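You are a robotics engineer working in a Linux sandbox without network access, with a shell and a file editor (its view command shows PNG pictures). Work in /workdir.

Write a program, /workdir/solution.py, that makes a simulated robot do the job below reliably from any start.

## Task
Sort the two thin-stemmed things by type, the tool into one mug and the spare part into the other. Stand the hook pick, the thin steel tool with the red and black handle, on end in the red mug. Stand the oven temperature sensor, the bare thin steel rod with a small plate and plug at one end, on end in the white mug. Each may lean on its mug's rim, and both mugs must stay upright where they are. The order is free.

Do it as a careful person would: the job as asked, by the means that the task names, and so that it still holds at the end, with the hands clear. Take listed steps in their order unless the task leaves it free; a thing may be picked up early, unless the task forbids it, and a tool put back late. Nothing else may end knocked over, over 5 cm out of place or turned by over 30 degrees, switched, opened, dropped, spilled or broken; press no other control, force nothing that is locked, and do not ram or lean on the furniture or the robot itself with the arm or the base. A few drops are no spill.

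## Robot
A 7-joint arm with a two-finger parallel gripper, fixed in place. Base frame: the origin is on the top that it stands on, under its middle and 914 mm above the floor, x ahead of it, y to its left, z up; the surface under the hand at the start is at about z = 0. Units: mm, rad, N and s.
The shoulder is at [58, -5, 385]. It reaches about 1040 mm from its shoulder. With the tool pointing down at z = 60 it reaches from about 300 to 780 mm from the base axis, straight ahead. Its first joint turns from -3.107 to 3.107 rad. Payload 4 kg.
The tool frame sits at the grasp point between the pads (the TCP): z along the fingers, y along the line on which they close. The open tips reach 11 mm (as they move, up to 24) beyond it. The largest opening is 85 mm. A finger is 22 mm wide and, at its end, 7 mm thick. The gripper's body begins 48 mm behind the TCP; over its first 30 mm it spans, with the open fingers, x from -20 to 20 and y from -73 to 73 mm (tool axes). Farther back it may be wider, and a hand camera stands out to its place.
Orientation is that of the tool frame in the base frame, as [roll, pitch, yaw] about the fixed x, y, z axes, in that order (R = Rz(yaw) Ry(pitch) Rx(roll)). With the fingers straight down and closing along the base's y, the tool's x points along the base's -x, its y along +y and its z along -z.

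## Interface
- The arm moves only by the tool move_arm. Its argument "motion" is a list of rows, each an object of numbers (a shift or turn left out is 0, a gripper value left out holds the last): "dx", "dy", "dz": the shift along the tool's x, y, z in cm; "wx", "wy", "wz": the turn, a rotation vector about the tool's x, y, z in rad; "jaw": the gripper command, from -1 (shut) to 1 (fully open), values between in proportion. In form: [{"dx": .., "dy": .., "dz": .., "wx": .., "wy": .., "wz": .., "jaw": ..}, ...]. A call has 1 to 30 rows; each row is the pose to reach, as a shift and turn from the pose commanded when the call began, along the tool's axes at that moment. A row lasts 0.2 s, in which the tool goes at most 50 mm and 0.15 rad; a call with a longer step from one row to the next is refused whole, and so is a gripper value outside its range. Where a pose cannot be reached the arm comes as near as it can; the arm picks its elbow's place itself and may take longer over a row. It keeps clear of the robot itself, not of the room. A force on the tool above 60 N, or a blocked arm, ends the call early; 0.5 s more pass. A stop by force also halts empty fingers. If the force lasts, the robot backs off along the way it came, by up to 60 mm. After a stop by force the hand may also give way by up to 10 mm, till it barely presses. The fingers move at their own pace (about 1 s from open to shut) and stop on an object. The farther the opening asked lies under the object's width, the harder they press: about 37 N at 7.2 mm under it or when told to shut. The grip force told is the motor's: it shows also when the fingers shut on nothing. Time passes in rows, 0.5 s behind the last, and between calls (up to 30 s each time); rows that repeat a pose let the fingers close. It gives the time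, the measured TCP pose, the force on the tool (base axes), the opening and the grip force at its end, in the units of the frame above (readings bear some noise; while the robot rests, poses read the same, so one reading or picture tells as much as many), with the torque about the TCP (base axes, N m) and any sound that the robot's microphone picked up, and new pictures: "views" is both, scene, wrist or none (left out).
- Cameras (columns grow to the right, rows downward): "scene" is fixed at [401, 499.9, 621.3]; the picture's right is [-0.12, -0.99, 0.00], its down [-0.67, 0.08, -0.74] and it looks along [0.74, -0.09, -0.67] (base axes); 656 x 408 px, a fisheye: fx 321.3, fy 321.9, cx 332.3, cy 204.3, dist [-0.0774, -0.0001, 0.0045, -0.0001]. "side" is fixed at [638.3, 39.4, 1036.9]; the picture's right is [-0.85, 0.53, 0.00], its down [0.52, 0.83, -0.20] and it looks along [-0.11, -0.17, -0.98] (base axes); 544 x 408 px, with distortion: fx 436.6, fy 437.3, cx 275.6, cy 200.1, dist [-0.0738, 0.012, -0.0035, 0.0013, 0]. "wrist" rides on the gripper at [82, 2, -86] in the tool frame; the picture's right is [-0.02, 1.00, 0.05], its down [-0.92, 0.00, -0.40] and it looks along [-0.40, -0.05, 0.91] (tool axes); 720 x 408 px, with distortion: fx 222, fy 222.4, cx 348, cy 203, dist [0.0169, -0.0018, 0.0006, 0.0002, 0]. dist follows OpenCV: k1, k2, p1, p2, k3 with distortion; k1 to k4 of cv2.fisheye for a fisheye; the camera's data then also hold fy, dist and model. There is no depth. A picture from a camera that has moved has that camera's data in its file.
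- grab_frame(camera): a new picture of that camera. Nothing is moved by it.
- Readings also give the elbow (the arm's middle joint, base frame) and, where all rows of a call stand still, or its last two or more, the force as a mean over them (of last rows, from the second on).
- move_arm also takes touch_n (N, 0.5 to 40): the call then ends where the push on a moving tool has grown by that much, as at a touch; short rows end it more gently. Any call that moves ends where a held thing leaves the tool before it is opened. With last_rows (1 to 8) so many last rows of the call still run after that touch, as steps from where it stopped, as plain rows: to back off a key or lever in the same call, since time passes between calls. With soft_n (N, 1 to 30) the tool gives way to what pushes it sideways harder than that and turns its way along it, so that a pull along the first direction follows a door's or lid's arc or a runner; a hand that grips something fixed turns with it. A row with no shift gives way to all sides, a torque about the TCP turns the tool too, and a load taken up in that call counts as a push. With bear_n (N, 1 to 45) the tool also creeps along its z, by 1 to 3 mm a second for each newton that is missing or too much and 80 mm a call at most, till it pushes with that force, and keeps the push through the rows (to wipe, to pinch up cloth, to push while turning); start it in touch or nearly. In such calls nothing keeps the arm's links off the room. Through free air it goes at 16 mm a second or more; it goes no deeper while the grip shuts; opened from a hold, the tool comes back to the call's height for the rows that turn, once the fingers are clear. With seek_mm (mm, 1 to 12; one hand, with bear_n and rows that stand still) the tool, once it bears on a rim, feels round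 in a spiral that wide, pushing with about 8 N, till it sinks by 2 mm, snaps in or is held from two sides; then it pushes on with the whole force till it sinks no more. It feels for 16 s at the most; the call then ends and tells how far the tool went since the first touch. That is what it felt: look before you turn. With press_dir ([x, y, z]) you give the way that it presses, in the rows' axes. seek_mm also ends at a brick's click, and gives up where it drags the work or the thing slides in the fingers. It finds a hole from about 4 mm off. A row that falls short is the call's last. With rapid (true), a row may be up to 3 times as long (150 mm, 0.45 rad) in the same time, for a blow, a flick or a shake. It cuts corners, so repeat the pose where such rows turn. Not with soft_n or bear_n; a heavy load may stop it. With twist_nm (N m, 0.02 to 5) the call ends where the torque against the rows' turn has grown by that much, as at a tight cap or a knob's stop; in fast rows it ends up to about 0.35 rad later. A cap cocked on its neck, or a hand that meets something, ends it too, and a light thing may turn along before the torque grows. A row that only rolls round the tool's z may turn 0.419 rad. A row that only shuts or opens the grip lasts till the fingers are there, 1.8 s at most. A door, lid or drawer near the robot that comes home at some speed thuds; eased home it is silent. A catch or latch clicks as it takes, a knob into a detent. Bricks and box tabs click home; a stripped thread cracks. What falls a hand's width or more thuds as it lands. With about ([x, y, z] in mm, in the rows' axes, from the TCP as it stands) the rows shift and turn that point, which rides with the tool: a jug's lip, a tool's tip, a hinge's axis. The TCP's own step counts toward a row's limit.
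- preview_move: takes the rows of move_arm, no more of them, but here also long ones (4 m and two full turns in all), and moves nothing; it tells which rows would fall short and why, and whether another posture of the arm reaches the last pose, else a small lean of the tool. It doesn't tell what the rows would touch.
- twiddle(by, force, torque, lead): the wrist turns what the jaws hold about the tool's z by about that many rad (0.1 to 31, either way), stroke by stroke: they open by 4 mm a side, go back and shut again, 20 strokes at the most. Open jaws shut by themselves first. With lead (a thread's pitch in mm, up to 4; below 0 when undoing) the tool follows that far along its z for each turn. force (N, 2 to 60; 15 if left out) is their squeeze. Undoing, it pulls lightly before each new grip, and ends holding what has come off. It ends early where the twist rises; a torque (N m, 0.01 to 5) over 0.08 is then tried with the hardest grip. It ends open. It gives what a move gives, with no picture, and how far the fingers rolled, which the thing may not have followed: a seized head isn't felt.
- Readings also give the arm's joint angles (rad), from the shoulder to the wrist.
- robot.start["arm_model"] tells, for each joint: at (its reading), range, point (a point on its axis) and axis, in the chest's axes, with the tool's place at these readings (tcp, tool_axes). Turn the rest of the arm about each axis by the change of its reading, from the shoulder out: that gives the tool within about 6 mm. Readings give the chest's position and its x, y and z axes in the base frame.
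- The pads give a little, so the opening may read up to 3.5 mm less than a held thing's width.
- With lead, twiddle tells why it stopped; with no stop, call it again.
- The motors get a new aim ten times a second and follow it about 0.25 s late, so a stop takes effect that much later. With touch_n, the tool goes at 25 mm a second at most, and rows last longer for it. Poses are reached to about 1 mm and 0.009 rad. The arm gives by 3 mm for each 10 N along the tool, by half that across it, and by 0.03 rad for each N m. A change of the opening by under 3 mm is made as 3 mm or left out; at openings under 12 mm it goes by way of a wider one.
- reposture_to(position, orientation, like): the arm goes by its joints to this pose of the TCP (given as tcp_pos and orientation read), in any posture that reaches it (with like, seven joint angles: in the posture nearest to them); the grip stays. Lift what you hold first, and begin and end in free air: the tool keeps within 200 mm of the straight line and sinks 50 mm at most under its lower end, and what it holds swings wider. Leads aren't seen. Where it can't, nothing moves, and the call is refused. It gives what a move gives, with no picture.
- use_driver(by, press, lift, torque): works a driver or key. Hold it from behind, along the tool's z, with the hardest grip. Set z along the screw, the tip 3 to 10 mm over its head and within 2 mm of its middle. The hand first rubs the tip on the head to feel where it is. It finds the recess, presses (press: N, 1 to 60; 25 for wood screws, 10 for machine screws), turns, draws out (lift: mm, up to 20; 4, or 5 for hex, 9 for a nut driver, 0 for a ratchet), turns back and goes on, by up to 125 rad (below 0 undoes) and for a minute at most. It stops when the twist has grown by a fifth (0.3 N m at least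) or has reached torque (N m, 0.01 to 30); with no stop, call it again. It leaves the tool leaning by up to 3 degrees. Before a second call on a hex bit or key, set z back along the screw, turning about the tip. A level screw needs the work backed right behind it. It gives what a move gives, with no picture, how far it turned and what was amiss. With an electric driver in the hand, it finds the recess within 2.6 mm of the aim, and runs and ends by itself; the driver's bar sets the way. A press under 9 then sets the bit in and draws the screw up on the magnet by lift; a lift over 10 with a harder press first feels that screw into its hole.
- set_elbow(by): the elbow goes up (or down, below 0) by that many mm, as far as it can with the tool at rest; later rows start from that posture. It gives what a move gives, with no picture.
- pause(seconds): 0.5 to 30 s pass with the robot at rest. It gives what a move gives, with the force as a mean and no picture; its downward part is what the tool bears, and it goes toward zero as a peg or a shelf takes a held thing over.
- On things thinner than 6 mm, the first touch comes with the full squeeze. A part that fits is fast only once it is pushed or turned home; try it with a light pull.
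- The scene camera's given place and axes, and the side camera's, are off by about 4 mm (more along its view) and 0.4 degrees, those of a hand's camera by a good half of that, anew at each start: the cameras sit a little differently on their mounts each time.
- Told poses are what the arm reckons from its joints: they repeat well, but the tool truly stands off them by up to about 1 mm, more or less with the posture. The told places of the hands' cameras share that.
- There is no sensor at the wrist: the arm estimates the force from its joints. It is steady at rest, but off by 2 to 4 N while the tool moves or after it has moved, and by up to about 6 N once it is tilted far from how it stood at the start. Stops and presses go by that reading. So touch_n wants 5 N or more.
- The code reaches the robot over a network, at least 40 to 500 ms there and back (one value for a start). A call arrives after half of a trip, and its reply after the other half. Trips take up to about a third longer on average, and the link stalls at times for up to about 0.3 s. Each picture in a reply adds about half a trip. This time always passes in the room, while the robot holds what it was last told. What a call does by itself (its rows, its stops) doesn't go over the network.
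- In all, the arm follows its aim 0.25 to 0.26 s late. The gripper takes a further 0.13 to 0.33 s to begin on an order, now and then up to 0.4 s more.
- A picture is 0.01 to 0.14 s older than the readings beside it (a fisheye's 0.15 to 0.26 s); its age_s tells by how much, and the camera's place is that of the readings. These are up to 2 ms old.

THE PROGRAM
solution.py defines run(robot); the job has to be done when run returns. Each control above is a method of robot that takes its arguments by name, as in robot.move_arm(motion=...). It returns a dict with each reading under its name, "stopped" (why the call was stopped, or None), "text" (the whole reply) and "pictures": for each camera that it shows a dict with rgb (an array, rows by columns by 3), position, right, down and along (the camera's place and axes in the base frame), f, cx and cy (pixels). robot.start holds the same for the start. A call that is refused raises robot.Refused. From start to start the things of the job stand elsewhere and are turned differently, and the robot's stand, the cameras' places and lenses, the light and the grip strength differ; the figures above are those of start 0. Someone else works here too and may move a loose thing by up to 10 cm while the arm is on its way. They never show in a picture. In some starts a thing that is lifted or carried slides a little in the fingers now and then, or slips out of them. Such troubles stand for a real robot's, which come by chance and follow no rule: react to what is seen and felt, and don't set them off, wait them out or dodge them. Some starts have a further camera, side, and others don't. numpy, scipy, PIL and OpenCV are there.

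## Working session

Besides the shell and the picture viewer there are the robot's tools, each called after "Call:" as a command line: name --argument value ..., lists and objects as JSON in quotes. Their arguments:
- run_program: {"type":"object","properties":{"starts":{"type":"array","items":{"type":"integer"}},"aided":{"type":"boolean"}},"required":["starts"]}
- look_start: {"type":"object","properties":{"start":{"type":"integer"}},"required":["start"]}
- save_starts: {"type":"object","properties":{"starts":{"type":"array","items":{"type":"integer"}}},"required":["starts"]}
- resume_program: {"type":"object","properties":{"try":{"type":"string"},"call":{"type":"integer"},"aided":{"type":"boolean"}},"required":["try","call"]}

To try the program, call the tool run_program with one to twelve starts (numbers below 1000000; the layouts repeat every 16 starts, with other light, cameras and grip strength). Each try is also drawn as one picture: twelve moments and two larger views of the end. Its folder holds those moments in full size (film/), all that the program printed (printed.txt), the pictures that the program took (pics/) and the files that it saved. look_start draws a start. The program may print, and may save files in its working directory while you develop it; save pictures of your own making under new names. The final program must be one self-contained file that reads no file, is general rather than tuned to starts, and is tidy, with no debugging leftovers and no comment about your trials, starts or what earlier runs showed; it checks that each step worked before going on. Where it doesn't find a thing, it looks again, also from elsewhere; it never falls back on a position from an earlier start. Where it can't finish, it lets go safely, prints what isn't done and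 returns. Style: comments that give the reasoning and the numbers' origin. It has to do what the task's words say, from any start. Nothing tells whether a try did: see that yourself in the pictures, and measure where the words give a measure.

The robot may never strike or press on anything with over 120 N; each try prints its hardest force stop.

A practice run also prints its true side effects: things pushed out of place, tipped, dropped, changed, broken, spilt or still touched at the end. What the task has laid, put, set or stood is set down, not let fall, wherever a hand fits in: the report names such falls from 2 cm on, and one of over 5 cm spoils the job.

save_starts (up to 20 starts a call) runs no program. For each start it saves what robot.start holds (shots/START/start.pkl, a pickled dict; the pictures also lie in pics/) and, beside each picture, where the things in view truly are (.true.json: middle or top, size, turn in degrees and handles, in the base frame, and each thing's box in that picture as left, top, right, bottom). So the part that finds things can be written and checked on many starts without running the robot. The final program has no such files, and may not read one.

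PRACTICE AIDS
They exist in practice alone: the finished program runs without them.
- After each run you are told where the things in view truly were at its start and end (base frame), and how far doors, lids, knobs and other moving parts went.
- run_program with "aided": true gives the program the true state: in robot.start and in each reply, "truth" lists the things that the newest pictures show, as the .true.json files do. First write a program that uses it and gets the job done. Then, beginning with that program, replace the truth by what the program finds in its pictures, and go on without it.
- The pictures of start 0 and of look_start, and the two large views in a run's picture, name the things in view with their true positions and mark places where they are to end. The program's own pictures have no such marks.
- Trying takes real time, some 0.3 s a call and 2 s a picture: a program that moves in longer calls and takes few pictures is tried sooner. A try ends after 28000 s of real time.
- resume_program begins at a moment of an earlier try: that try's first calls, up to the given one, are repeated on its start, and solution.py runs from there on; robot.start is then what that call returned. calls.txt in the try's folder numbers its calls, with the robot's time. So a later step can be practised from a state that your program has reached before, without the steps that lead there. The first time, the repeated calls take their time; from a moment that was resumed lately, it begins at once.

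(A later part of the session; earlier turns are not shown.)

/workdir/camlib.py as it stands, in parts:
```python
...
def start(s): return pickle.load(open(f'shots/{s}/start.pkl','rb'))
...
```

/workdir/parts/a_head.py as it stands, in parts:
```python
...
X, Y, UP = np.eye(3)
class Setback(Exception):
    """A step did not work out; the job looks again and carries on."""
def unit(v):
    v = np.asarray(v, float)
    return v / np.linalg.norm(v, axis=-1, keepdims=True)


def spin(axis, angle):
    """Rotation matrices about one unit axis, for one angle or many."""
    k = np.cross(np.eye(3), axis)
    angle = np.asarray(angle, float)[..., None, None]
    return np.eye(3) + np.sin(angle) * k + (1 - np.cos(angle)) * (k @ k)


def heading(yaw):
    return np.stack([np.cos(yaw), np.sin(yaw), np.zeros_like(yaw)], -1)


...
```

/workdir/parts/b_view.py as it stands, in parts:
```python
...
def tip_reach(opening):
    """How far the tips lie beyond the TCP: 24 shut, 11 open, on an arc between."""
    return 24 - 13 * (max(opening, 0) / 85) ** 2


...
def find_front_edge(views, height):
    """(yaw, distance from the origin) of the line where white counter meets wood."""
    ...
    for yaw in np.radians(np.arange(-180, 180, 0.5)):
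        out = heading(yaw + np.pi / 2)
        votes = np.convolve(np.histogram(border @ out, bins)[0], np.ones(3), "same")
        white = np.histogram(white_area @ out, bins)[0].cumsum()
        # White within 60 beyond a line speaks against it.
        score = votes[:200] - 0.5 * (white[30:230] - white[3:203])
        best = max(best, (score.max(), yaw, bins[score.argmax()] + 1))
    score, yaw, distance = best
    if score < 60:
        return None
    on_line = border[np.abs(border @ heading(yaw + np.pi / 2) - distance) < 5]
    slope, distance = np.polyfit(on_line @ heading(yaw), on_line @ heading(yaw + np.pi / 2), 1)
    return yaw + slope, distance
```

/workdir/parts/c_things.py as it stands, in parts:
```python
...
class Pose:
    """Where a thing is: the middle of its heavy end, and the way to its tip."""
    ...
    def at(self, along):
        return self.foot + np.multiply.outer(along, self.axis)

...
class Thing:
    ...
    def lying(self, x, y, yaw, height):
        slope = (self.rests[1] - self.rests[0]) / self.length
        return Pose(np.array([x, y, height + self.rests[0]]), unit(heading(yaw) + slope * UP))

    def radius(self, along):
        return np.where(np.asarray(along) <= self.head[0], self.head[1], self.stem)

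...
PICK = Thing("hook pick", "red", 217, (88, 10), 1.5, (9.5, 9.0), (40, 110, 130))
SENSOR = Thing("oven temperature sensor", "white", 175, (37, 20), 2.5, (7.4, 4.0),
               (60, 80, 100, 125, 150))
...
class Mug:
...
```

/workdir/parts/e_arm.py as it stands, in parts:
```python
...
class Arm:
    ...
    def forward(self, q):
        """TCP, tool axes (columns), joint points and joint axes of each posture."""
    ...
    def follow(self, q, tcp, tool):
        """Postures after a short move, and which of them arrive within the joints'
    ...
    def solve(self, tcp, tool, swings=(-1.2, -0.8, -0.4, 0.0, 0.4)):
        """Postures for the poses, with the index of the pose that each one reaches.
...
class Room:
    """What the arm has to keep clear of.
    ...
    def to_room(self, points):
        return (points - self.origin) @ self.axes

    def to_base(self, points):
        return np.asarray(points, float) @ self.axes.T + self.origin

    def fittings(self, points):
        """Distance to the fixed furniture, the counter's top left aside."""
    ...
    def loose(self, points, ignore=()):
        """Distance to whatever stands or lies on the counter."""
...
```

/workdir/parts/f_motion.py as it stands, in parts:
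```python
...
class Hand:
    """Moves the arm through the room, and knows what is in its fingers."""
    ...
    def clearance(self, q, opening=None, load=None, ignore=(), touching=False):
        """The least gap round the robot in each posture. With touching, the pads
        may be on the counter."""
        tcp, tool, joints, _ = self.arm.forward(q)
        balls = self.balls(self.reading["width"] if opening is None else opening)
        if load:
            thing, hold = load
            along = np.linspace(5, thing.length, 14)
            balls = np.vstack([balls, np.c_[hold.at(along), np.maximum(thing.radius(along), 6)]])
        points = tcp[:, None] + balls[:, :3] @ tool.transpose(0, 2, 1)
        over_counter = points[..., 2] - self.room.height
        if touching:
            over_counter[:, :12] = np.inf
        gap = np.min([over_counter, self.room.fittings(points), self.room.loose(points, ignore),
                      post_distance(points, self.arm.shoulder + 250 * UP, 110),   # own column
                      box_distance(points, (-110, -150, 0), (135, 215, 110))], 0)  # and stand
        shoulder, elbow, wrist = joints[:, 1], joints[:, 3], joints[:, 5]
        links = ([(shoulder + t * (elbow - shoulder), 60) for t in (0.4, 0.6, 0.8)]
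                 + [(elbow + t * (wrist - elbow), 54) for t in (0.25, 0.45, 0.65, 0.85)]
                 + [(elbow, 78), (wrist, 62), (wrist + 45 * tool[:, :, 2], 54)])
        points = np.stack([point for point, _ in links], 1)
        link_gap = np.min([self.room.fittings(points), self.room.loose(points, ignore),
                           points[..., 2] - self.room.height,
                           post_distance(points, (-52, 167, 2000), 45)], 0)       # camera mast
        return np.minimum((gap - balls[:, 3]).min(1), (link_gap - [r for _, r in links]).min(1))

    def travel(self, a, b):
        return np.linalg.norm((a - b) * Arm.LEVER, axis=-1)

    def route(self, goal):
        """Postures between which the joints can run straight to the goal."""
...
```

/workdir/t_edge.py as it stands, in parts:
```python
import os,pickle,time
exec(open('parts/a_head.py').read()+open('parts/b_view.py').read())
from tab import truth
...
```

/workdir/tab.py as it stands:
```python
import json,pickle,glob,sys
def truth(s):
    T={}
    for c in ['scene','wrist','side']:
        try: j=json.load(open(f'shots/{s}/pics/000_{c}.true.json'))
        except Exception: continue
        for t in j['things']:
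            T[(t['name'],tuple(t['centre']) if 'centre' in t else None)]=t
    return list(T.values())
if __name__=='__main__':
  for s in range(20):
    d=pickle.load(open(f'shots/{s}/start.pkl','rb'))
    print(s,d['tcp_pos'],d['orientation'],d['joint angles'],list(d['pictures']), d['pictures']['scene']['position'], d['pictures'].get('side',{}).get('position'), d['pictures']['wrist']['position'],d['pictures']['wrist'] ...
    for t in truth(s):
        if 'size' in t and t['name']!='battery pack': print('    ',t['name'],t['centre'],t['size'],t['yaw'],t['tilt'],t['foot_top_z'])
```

View /workdir/v/a.png

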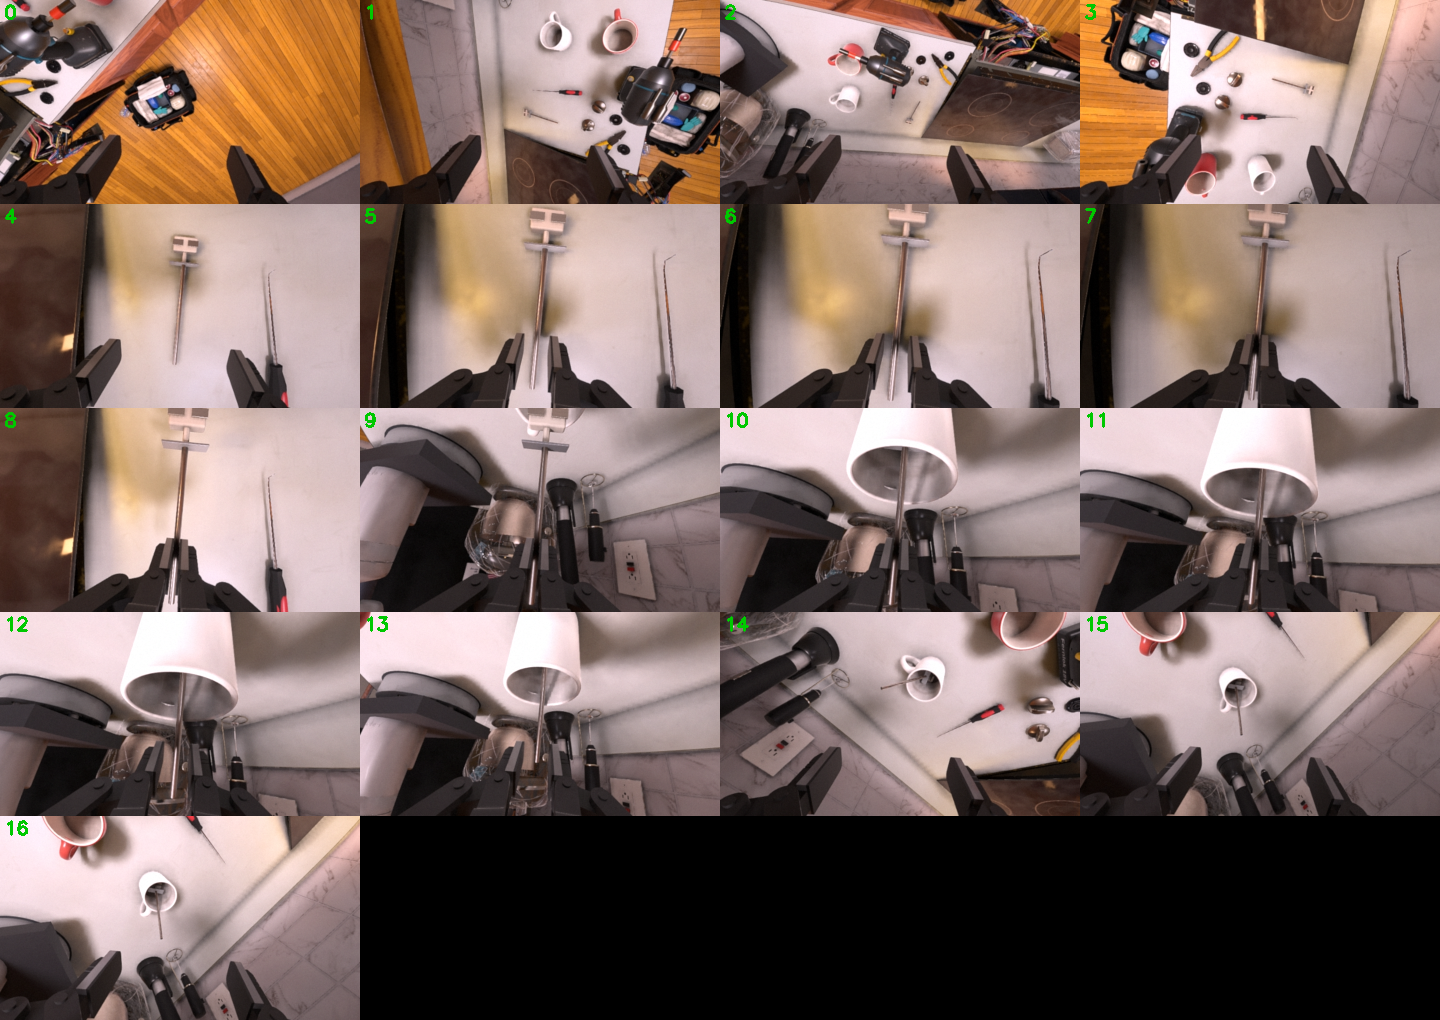

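View /workdir/runs/005_start4/film.png

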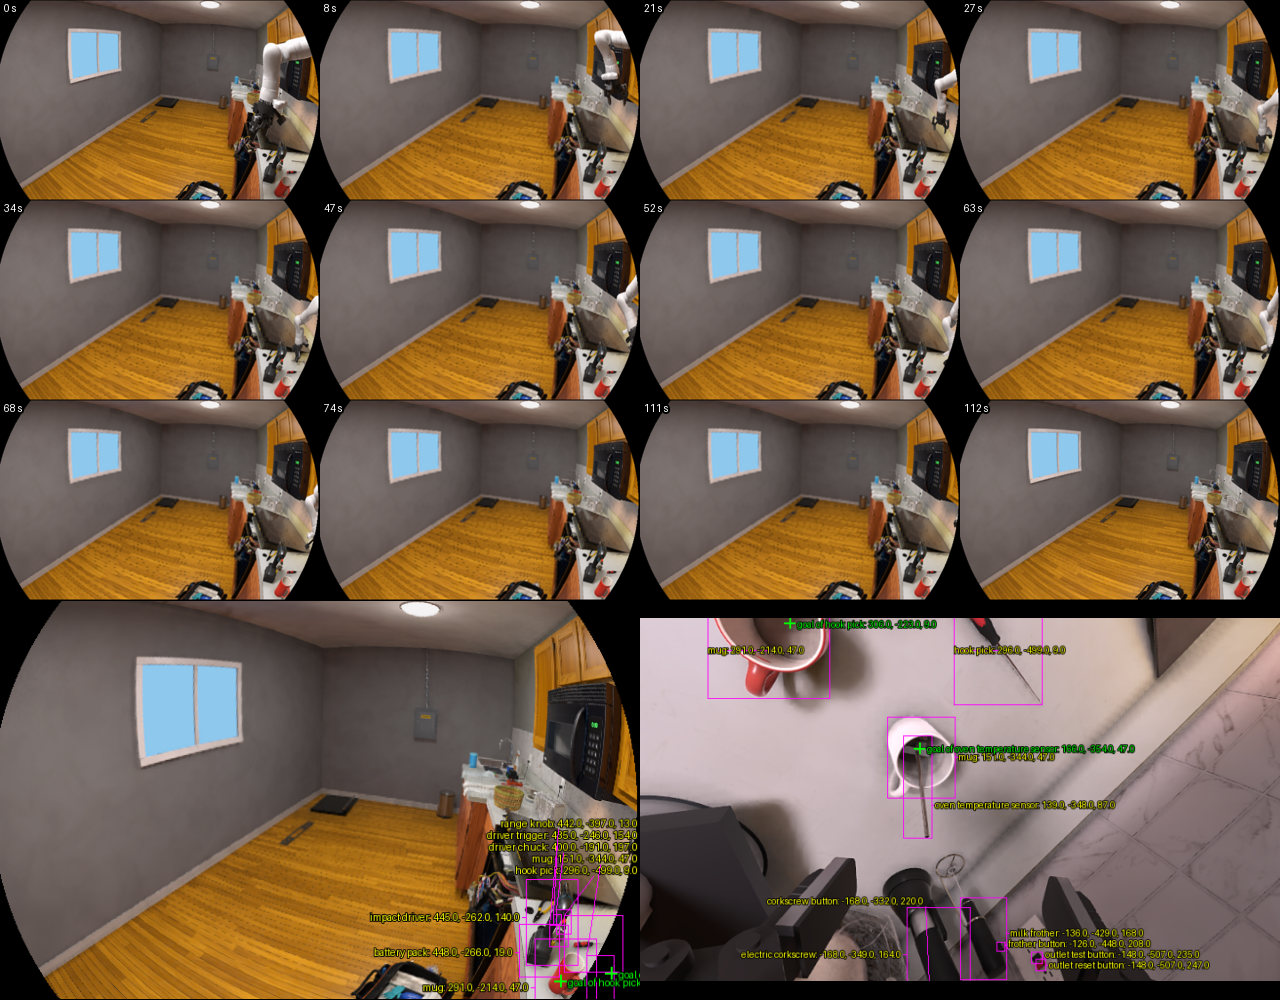

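```bash
cd /workdir; python3 - <<'E'
s=open('parts/f_motion.py').read()
s=s.replace("tcp, tool, joints, _ = self.arm.forward(q)\n        balls","tcp, tool, joints, axes = self.arm.forward(q)\n        balls")
s=s.replace('''        links = ([(shoulder + t * (elbow - shoulder), 60) for t in (0.4, 0.6, 0.8)]
                 + [(elbow + t * (wrist - elbow), 54) for t in (0.25, 0.45, 0.65, 0.85)]
                 + [(elbow, 78), (wrist, 62), (wrist + 45 * tool[:, :, 2], 54)])
''','''        links = ([(shoulder + t * (elbow - shoulder), 60) for t in (0.4, 0.6, 0.8)]
                 + [(elbow + t * (wrist - elbow), 52) for t in (0.2, 0.36, 0.52, 0.68, 0.84)]
                 + [(elbow + side * 26 * axes[:, 3], 55) for side in (-1, 1)]
                 + [(wrist + side * 22 * axes[:, 5], 44) for side in (-1, 1)]
                 + [(wrist + 45 * tool[:, :, 2], 54)])
''')
open('parts/f_motion.py','w').write(s)
s=open('parts/b_view.py').read()
s=s.replace("if score < 60:","if score < 50:")
open('parts/b_view.py','w').write(s)
E
cat > parts/g_plan.py <<'E'
# ------------------------------------------------------------------ planning

HOLD_AT = 125            # from the foot; the pads then end 20 above a mug's rim
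HOVER = 40               # no higher, or the wrist meets the wall cabinets
SLOPE = np.radians(68)   # a thing this steep spans from a mug's middle to its rim
LIFT_OVER = 110          # from a mug's floor to well above its rim
BACK_OFF = 45
PAD = 7                  # a finger's thickness at its end


def thing_axes(axis, roll=0.0):
    """Columns: towards the foot, across the stem (level but for the roll), down."""
    across = unit(np.cross(UP, axis))
    return np.stack([-axis, across, np.cross(-axis, across)], -1) @ spin(X, roll)


def tool_for(pose, hold, roll=0.0):
    """The TCP and tool axes that bring a thing, held as hold tells, to a pose."""
    tool = thing_axes(pose.axis, roll) @ np.stack([-hold.axis, Y, np.cross(-hold.axis, Y)])
    return pose.foot - tool @ hold.foot, tool


def tight(clearance):
    """The cost of a narrow gap. Costs are reckoned in mm of the hand's travel."""
    return 40 * np.maximum(30 - clearance, 0)


@dataclass
class Grip:
    """A way to take a lying thing, with the camera facing its heavy end.

    Pitch leans the hand back over the stem, so that it need not lie flat once
    the thing is upright. Roll leans it sideways, which buys reach but lifts one
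    finger off the counter."""
    thing: Thing
    along: float
    pitch: float
    roll: float

    @property
    def width(self):
        return 2 * float(self.thing.radius(self.along))

    @property
    def opening(self):
        return self.width + 19

    @property
    def bite(self):
        """How far the pads reach past the thing's axis with one on the counter."""
        height = np.interp(self.along, (0, self.thing.length), self.thing.rests)
        lost = (self.width / 2 + 2 + PAD) * abs(np.sin(self.roll))
        return (height - lost) / np.cos(self.roll)

    @property
    def hold(self):
        to_foot, _, down = spin(Y, self.pitch)
        between_pads = tip_reach(self.width) * UP - (self.bite - 11 * abs(np.sin(self.pitch))) * down
        return Pose(between_pads + self.along * to_foot, -to_foot)

    def down(self, pose):
        return thing_axes(pose.axis, self.roll)[..., 2]


def reach_lying(hand, grip, pose, hold=None):
    """Hovering postures from which the grip can be lowered onto lying poses,
    with the index of the pose and a cost for each."""
    pose = Pose(np.atleast_2d(pose.foot), np.atleast_2d(pose.axis))
    tcp, tool = tool_for(pose, hold or grip.hold, grip.roll)
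    q, index = hand.arm.solve(tcp, tool)
    low = hand.clearance(q, grip.opening, ignore=[grip.thing], touching=True)
    q, good = hand.arm.follow(q, (tcp - HOVER * grip.down(pose))[index], tool[index])
    high = hand.clearance(q, grip.opening, ignore=[grip.thing], touching=True)
    good &= (low > 6) & (high > 10)
    return q[good], index[good], tight(np.minimum(low, high))[good]


def standing_pose(mug, lean):
    """Heavy end in the mug's middle and just off its floor, the stem a few mm
    short of the rim at the heading lean."""
    out = heading(lean)
    return Pose(mug.top - 8 * out + (mug.FLOOR + 3 - mug.HEIGHT) * UP,
                np.cos(SLOPE) * out + np.sin(SLOPE) * UP)


def reach_mug(hand, thing, hold):
    """Postures over the mug from which the thing can be lowered and left, with
    the heading that it then leans to and a cost for each."""
    leans = np.radians(np.arange(0, 360, 10.0))
    tcp, tool = tool_for(standing_pose(hand.room.mugs[thing.mug], leans), hold)
    q, index = hand.arm.solve(tcp + LIFT_OVER * UP, tool)
    tcp, tool = tcp[index], tool[index]
    low, lowers = hand.arm.follow(q, tcp, tool)
    away, leaves = hand.arm.follow(low, tcp - BACK_OFF * tool[:, :, 2], tool)
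    gap = np.min([hand.clearance(p, 22, (thing, hold), [thing, thing.mug]) for p in (q, away)]
                 + [hand.clearance(low, 22, ignore=[thing, thing.mug])], 0)
    good = lowers & leaves & (gap > 12) & (hand.clearance(low, 22, ignore=[thing]) > 6)
    return q[good], leans[index[good]], tight(gap[good])


def plan_grip(hand, thing, pose):
    """(Grip, hovering posture, whether it serves for standing the thing up).

    Where no firm grip leads to the mug, the best one for shifting the thing to a
    handier place is given."""
    def best(grips, onward):
        found = []
        for grip in grips:
            q, _, cost = reach_lying(hand, grip, pose)
            if len(q):
                cost = cost + 0.3 * hand.travel(q, hand.posture) + onward(grip, q)
                found.append((cost.min(), grip, q[cost.argmin()]))
        return min(found, key=lambda f: f[0], default=(np.inf, None, None))

    def to_mug(grip, q):
        over, _, cost = reach_mug(hand, thing, grip.hold)
        way = (hand.travel(q[:, None], over) + cost).min(1, initial=np.inf)
        return way + 2000 * abs(grip.roll) + 1500 * abs(grip.pitch - np.radians(22))

    def grips(places, pitches, bite):
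        every = itertools.product(places, np.radians(pitches), np.radians(np.arange(-28, 29, 4)))
        return [grip for grip in (Grip(thing, *how) for how in every) if grip.bite > bite]

    cost, grip, q = best(grips([HOLD_AT], (8, 15, 22, 30, 38), 3.3), to_mug)
    if np.isfinite(cost):
        return grip, q, True
    cost, grip, q = best(grips(thing.handholds, (-30, -15, 0, 15, 30), 1.0),
                         lambda grip, q: 8000 / min(grip.bite, 6) + 1000 * abs(grip.pitch))
    if grip is None:
        raise Setback(f"the hand cannot get at the {thing.name}")
    return grip, q, False


def plan_lay_down(hand, grip, hold):
    """(lying Pose, hovering posture) on free counter where a good grip fits."""
    room, thing, count = hand.room, grip.thing, 1500
    middles = room.to_base(hand.random.uniform((300, -520, 0), (room.end, -120, 0), (count, 3)))
    yaws = hand.random.uniform(0, 2 * np.pi, count)
    feet = middles - thing.length / 2 * heading(yaws)
    poses = [thing.lying(*foot[:2], yaw, room.height) for foot, yaw in zip(feet, yaws)]
    points = np.array([pose.at(np.linspace(0, thing.length, 12)) for pose in poses])
    space = np.min([room.loose(points, [thing]), room.fittings(points),
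                    -room.to_room(points)[..., 1] - 60], 0).min(1)
    free = np.flatnonzero(space > 35)
    spots = Pose(*(np.reshape([getattr(poses[i], part) for i in free], (-1, 3))
                   for part in ("foot", "axis")))
    _, index, cost = reach_lying(hand, Grip(thing, HOLD_AT, np.radians(22), 0.0), spots)
    regrip = np.full(len(free), 5000.0)
    np.minimum.at(regrip, index, cost)
    q, index, cost = reach_lying(hand, grip, spots, hold)
    if not len(q):
        raise Setback(f"there is no free place for the {thing.name}")
    cost = cost + regrip[index] + tight(space[free[index]] / 2) + hand.travel(q, hand.posture)
    return poses[free[index[cost.argmin()]]], q[cost.argmin()]


E
cat > parts/x_truth.py <<'E'
def true_pose(thing,t,z0):
    a=np.radians(t['yaw'])+(np.pi if thing is SENSOR else 0)
    return thing.lying(*(np.array(t['centre'])-thing.length/2*heading(a))[:2],a,z0)
def true_mug(t):
    a=np.radians(t['yaw']);return Mug(np.r_[t['centre'][:2],t['foot_top_z'][0]+95]-19*heading(a),39,a)
def true_room(room,T,end):
    mugs=sorted([t for t in T if t['name']=='mug'],key=lambda t:room.to_room(np.array(t['centre']))[1])
    z0=mugs[0]['foot_top_z'][0];room.origin[2]=z0;room.end=end
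    for c,t in zip(['white','red'],[mugs[0],mugs[-1]]): room.mugs[c]=true_mug(t)
    cells=room.to_base(np.moveaxis(np.mgrid[:105,:85,:42],0,-1)*8+room.CORNER);occ=np.zeros(cells.shape[:3],bool)
    for t in T:
        if 'size' in t and t['name'] not in('mug',PICK.name,SENSOR.name):
            l=(cells-t['centre'])@spin(UP,np.radians(t['yaw']));h=np.array(t['size'])/2+3
            occ|=(np.abs(l)<h).all(-1)
            if t['name']=='impact driver': occ|=(np.abs(l-(60,0,58))<(95,20,20)).all(-1)
    room.clutter=ndimage.distance_transform_edt(~occ)*8
    for thing in (PICK,SENSOR):
        t=[t for t in T if t['name']==thing.name]
        if t and t[-1]['centre'][2]<z0+25: room.things[thing]=true_pose(thing,t[-1],z0)
E
cat > t_plan.py <<'E'
import os,pickle,time,types
exec(''.join(open(f'parts/{p}.py').read() for p in 'a_head b_view c_things e_arm f_motion g_plan x_truth'.split()))
from tab import truth
from camlib import start
np.set_printoptions(precision=2,suppress=True,linewidth=200)
for s in range(16):
    s2=s if s!=6 else 38
    hand=Hand(types.SimpleNamespace(start=start(s2)));room=hand.room=Room(*find_front_edge([hand.lens],0))
    true_room(room,truth(s),950)
    for thing in (SENSOR,PICK):
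        out=f'{s} {thing.name[:4]} ';t=time.time()
        def go(q):
            global out
            r=hand.route(q);P=[hand.posture]+r;out+=f' ->{len(r)}:{sum(hand.travel(a,b) for a,b in zip(P,r)):.0f}'
            hand.reading=dict(hand.reading,**{'joint angles':q,'width':22})
        try:
          for k in range(3):
            grip,q,direct=plan_grip(hand,thing,room.things[thing]);out+=f' [{grip.along} p{np.degrees(grip.pitch):.0f} r{np.degrees(grip.roll):.0f} b{grip.bite:.1f}]';go(q)
            hand.load=(thing,grip.hold);del room.things[thing]
            if direct:
                q,l,c=reach_mug(hand,thing,grip.hold);b=(c+hand.travel(q,hand.posture)).argmin();out+=f' mug lean {np.degrees(l[b]-room.yaw)%360:.0f} n{len(set(l))} c{c[b]:.0f}';go(q[b]);hand.load=None;room.things[thing]=standing_pose(room.mugs[thing.mug],l[b])
                hand.reading=start(s2);break
            pose,q=plan_lay_down(hand,grip,grip.hold);out+=f' lay {room.to_room(pose.at(100))[:2].round()} {np.degrees(pose.yaw-room.yaw):.0f}';go(q);hand.load=None;room.things[thing]=pose
        except Setback as e: out+=' SETBACK '+str(e);hand.load=None
        print(out,f'{time.time()-t:.1f}s')
E
python3 t_plan.py
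```

```text
0 oven  [60 p15 r16 b3.2] ->2:1643 lay [ 848. -314.] 116 ->1:220 [125 p22 r0 b5.0] ->1:266 mug lean 181 n4 c180 ->2:822 4.7s
0 hook  [40 p0 r0 b9.4] ->3:1774 lay [ 684. -198.] -170 ->1:436 [40 p0 r0 b9.4] ->1:0 lay [ 663. -221.] -157 ->1:127 [40 p0 r0 b9.4] ->1:0 lay [ 678. -216.] -165 ->1:95 17.5s
1 oven  [60 p0 r-4 b5.4] ->2:1515 lay [ 749. -280.] -156 ->1:166 [125 p38 r0 b5.0] ->2:775 mug lean 12 n1 c376 ->3:1200 5.5s
1 hook  [125 p8 r16 b6.6] ->2:1554 mug lean 252 n11 c119 ->3:1399 3.3s
2 oven  [100 p-30 r0 b5.5] ->3:1486 lay [ 335. -188.] 88 ->3:1337 [125 p22 r0 b5.0] ->2:937 mug lean 295 n5 c124 ->2:596 5.6s
2 hook  [125 p8 r4 b8.5] ->3:1738 mug lean 235 n12 c75 ->3:1575 3.0s
3 oven  [60 p-30 r-8 b4.7] ->2:1375 lay [ 585. -221.] 105 ->3:835 [125 p22 r0 b5.0] ->2:1025 mug lean 249 n13 c124 ->2:624 4.1s
3 hook  [40 p0 r0 b9.4] ->2:1166 lay [ 701. -260.] 167 ->1:622 [40 p0 r0 b9.4] ->1:0 lay [ 706. -257.] 163 ->1:37 [40 p0 r0 b9.4] ->1:0 lay [ 687. -258.] 168 ->1:146 15.7s
4 oven  [125 p22 r0 b5.0] ->2:1286 mug lean 223 n8 c124 ->2:889 1.7s
4 hook  [40 p0 r0 b9.4] ->2:1368 lay [ 533. -245.] 176 ->2:361 [125 p38 r-4 b8.5] ->2:952 mug lean 133 n1 c702 ->2:1025 9.3s
5 oven  [60 p0 r12 b3.9] ->3:1625 lay [ 795. -305.] 99 ->2:292 [125 p22 r0 b5.0] ->1:295 mug lean 214 n11 c168 ->2:786 4.8s
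5 hook  [40 p0 r0 b9.4] ->2:1066 lay [ 685. -199.] -177 ->1:497 [40 p0 r0 b9.4] ->1:0 lay [ 696. -262.] -181 ->1:160 [40 p0 r0 b9.4] ->1:0 lay [ 706. -198.] -167 ->1:93 15.7s
6 oven  [60 p-15 r0 b6.2] ->2:1339 lay [ 494. -326.] -15 SETBACK no clear way for the arm 4.1s
6 hook  [125 p8 r16 b6.6] ->2:621 mug lean 244 n12 c166 ->3:1756 2.5s
7 oven  [60 p-15 r0 b6.2] ->2:1290 lay [ 755. -321.] -12 ->1:37 [60 p-15 r0 b6.2] ->1:0 lay [ 781. -274.] 3 ->1:72 [60 p-15 r0 b6.2] ->1:0 lay [ 628. -284.] 124 ->3:776 7.6s
7 hook  [40 p0 r8 b6.8] ->2:871 lay [ 517. -358.] -84 ->1:71 [40 p0 r8 b6.8] ->1:0 lay [ 553. -362.] -83 ->1:101 [40 p0 r8 b6.8] ->1:0 lay [ 524. -340.] -77 ->1:142 7.5s
8 oven  [60 p-30 r0 b6.2] ->2:1604 lay [ 422. -262.] 170 ->2:644 [125 p22 r0 b5.0] SETBACK no clear way for the arm 5.6s
8 hook  [125 p8 r-28 b4.9] ->3:1056 mug lean 35 n10 c569 SETBACK no clear way for the arm 1.9s
9 oven  [60 p-15 r0 b6.2] ->2:1190 lay [ 421. -203.] -31 ->2:1344 [125 p22 r0 b5.0] ->3:1409 mug lean 235 n9 c124 ->2:696 6.5s
9 hook  [40 p0 r8 b6.8] ->3:1103 lay [ 706. -245.] -169 ->2:667 [40 p0 r0 b9.4] ->1:218 lay [ 707. -238.] -142 ->1:140 [40 p0 r0 b9.4] ->1:0 lay [ 700. -251.] -159 ->1:71 15.6s
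10 oven  [60 p-30 r-4 b5.4] ->2:1358 lay [ 434. -350.] -184 ->2:789 [125 p22 r0 b5.0] ->3:924 mug lean 274 n5 c124 ->3:1356 5.2s
10 hook  [40 p0 r4 b8.1] ->2:1498 lay [ 672. -251.] -168 ->1:452 [125 p22 r0 b9.2] ->2:816 mug lean 284 n4 c581 ->3:1069 9.5s
11 oven  [60 p-15 r-12 b3.9] ->3:1359 lay [ 808. -351.] -97 ->1:87 [60 p-15 r-8 b4.7] ->1:190 lay [ 309. -184.] 86 ->3:1348 [125 p22 r0 b5.0] ->1:788 mug lean 304 n4 c124 ->2:616 8.1s
11 hook  [125 p8 r12 b7.2] ->3:1637 mug lean 264 n9 c75 ->2:1341 2.0s
12 oven  [60 p-30 r-8 b4.7] ->2:1440 lay [ 401. -390.] 158 ->2:564 [125 p22 r-4 b4.2] ->2:1100 mug lean 287 n4 c124 ->2:1040 4.0s
12 hook  [125 p8 r4 b8.5] ->3:1712 mug lean 277 n7 c178 ->3:1691 2.8s
13 oven  [60 p0 r-16 b3.2] ->3:1520 lay [ 793. -297.] -148 ->1:276 [125 p15 r-8 b3.4] ->1:391 mug lean 196 n4 c291 ->3:793 5.7s
13 hook  [125 p8 r16 b6.6] ->3:1706 mug lean 296 n5 c110 ->3:1874 3.1s
14 oven  [60 p15 r12 b3.9] ->2:1643 lay [ 822. -341.] 112 ->2:419 [125 p22 r0 b5.0] ->1:182 mug lean 229 n5 c454 ->2:1217 3.7s
14 hook  [125 p8 r20 b6.0] ->2:1830 mug lean 269 n1 c640 ->3:2015 3.8s
15 oven  [125 p22 r4 b4.2] ->2:1342 mug lean 210 n4 c124 ->2:998 1.4s
15 hook  [40 p0 r-4 b8.1] ->3:1413 lay [ 594. -285.] -179 ->2:526 [110 p0 r-4 b8.5] ->1:210 lay [ 581. -287.] -172 ->1:52 [110 p0 r-4 b8.5] ->1:0 lay [ 648. -293.] -164 ->1:187 16.9s
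```

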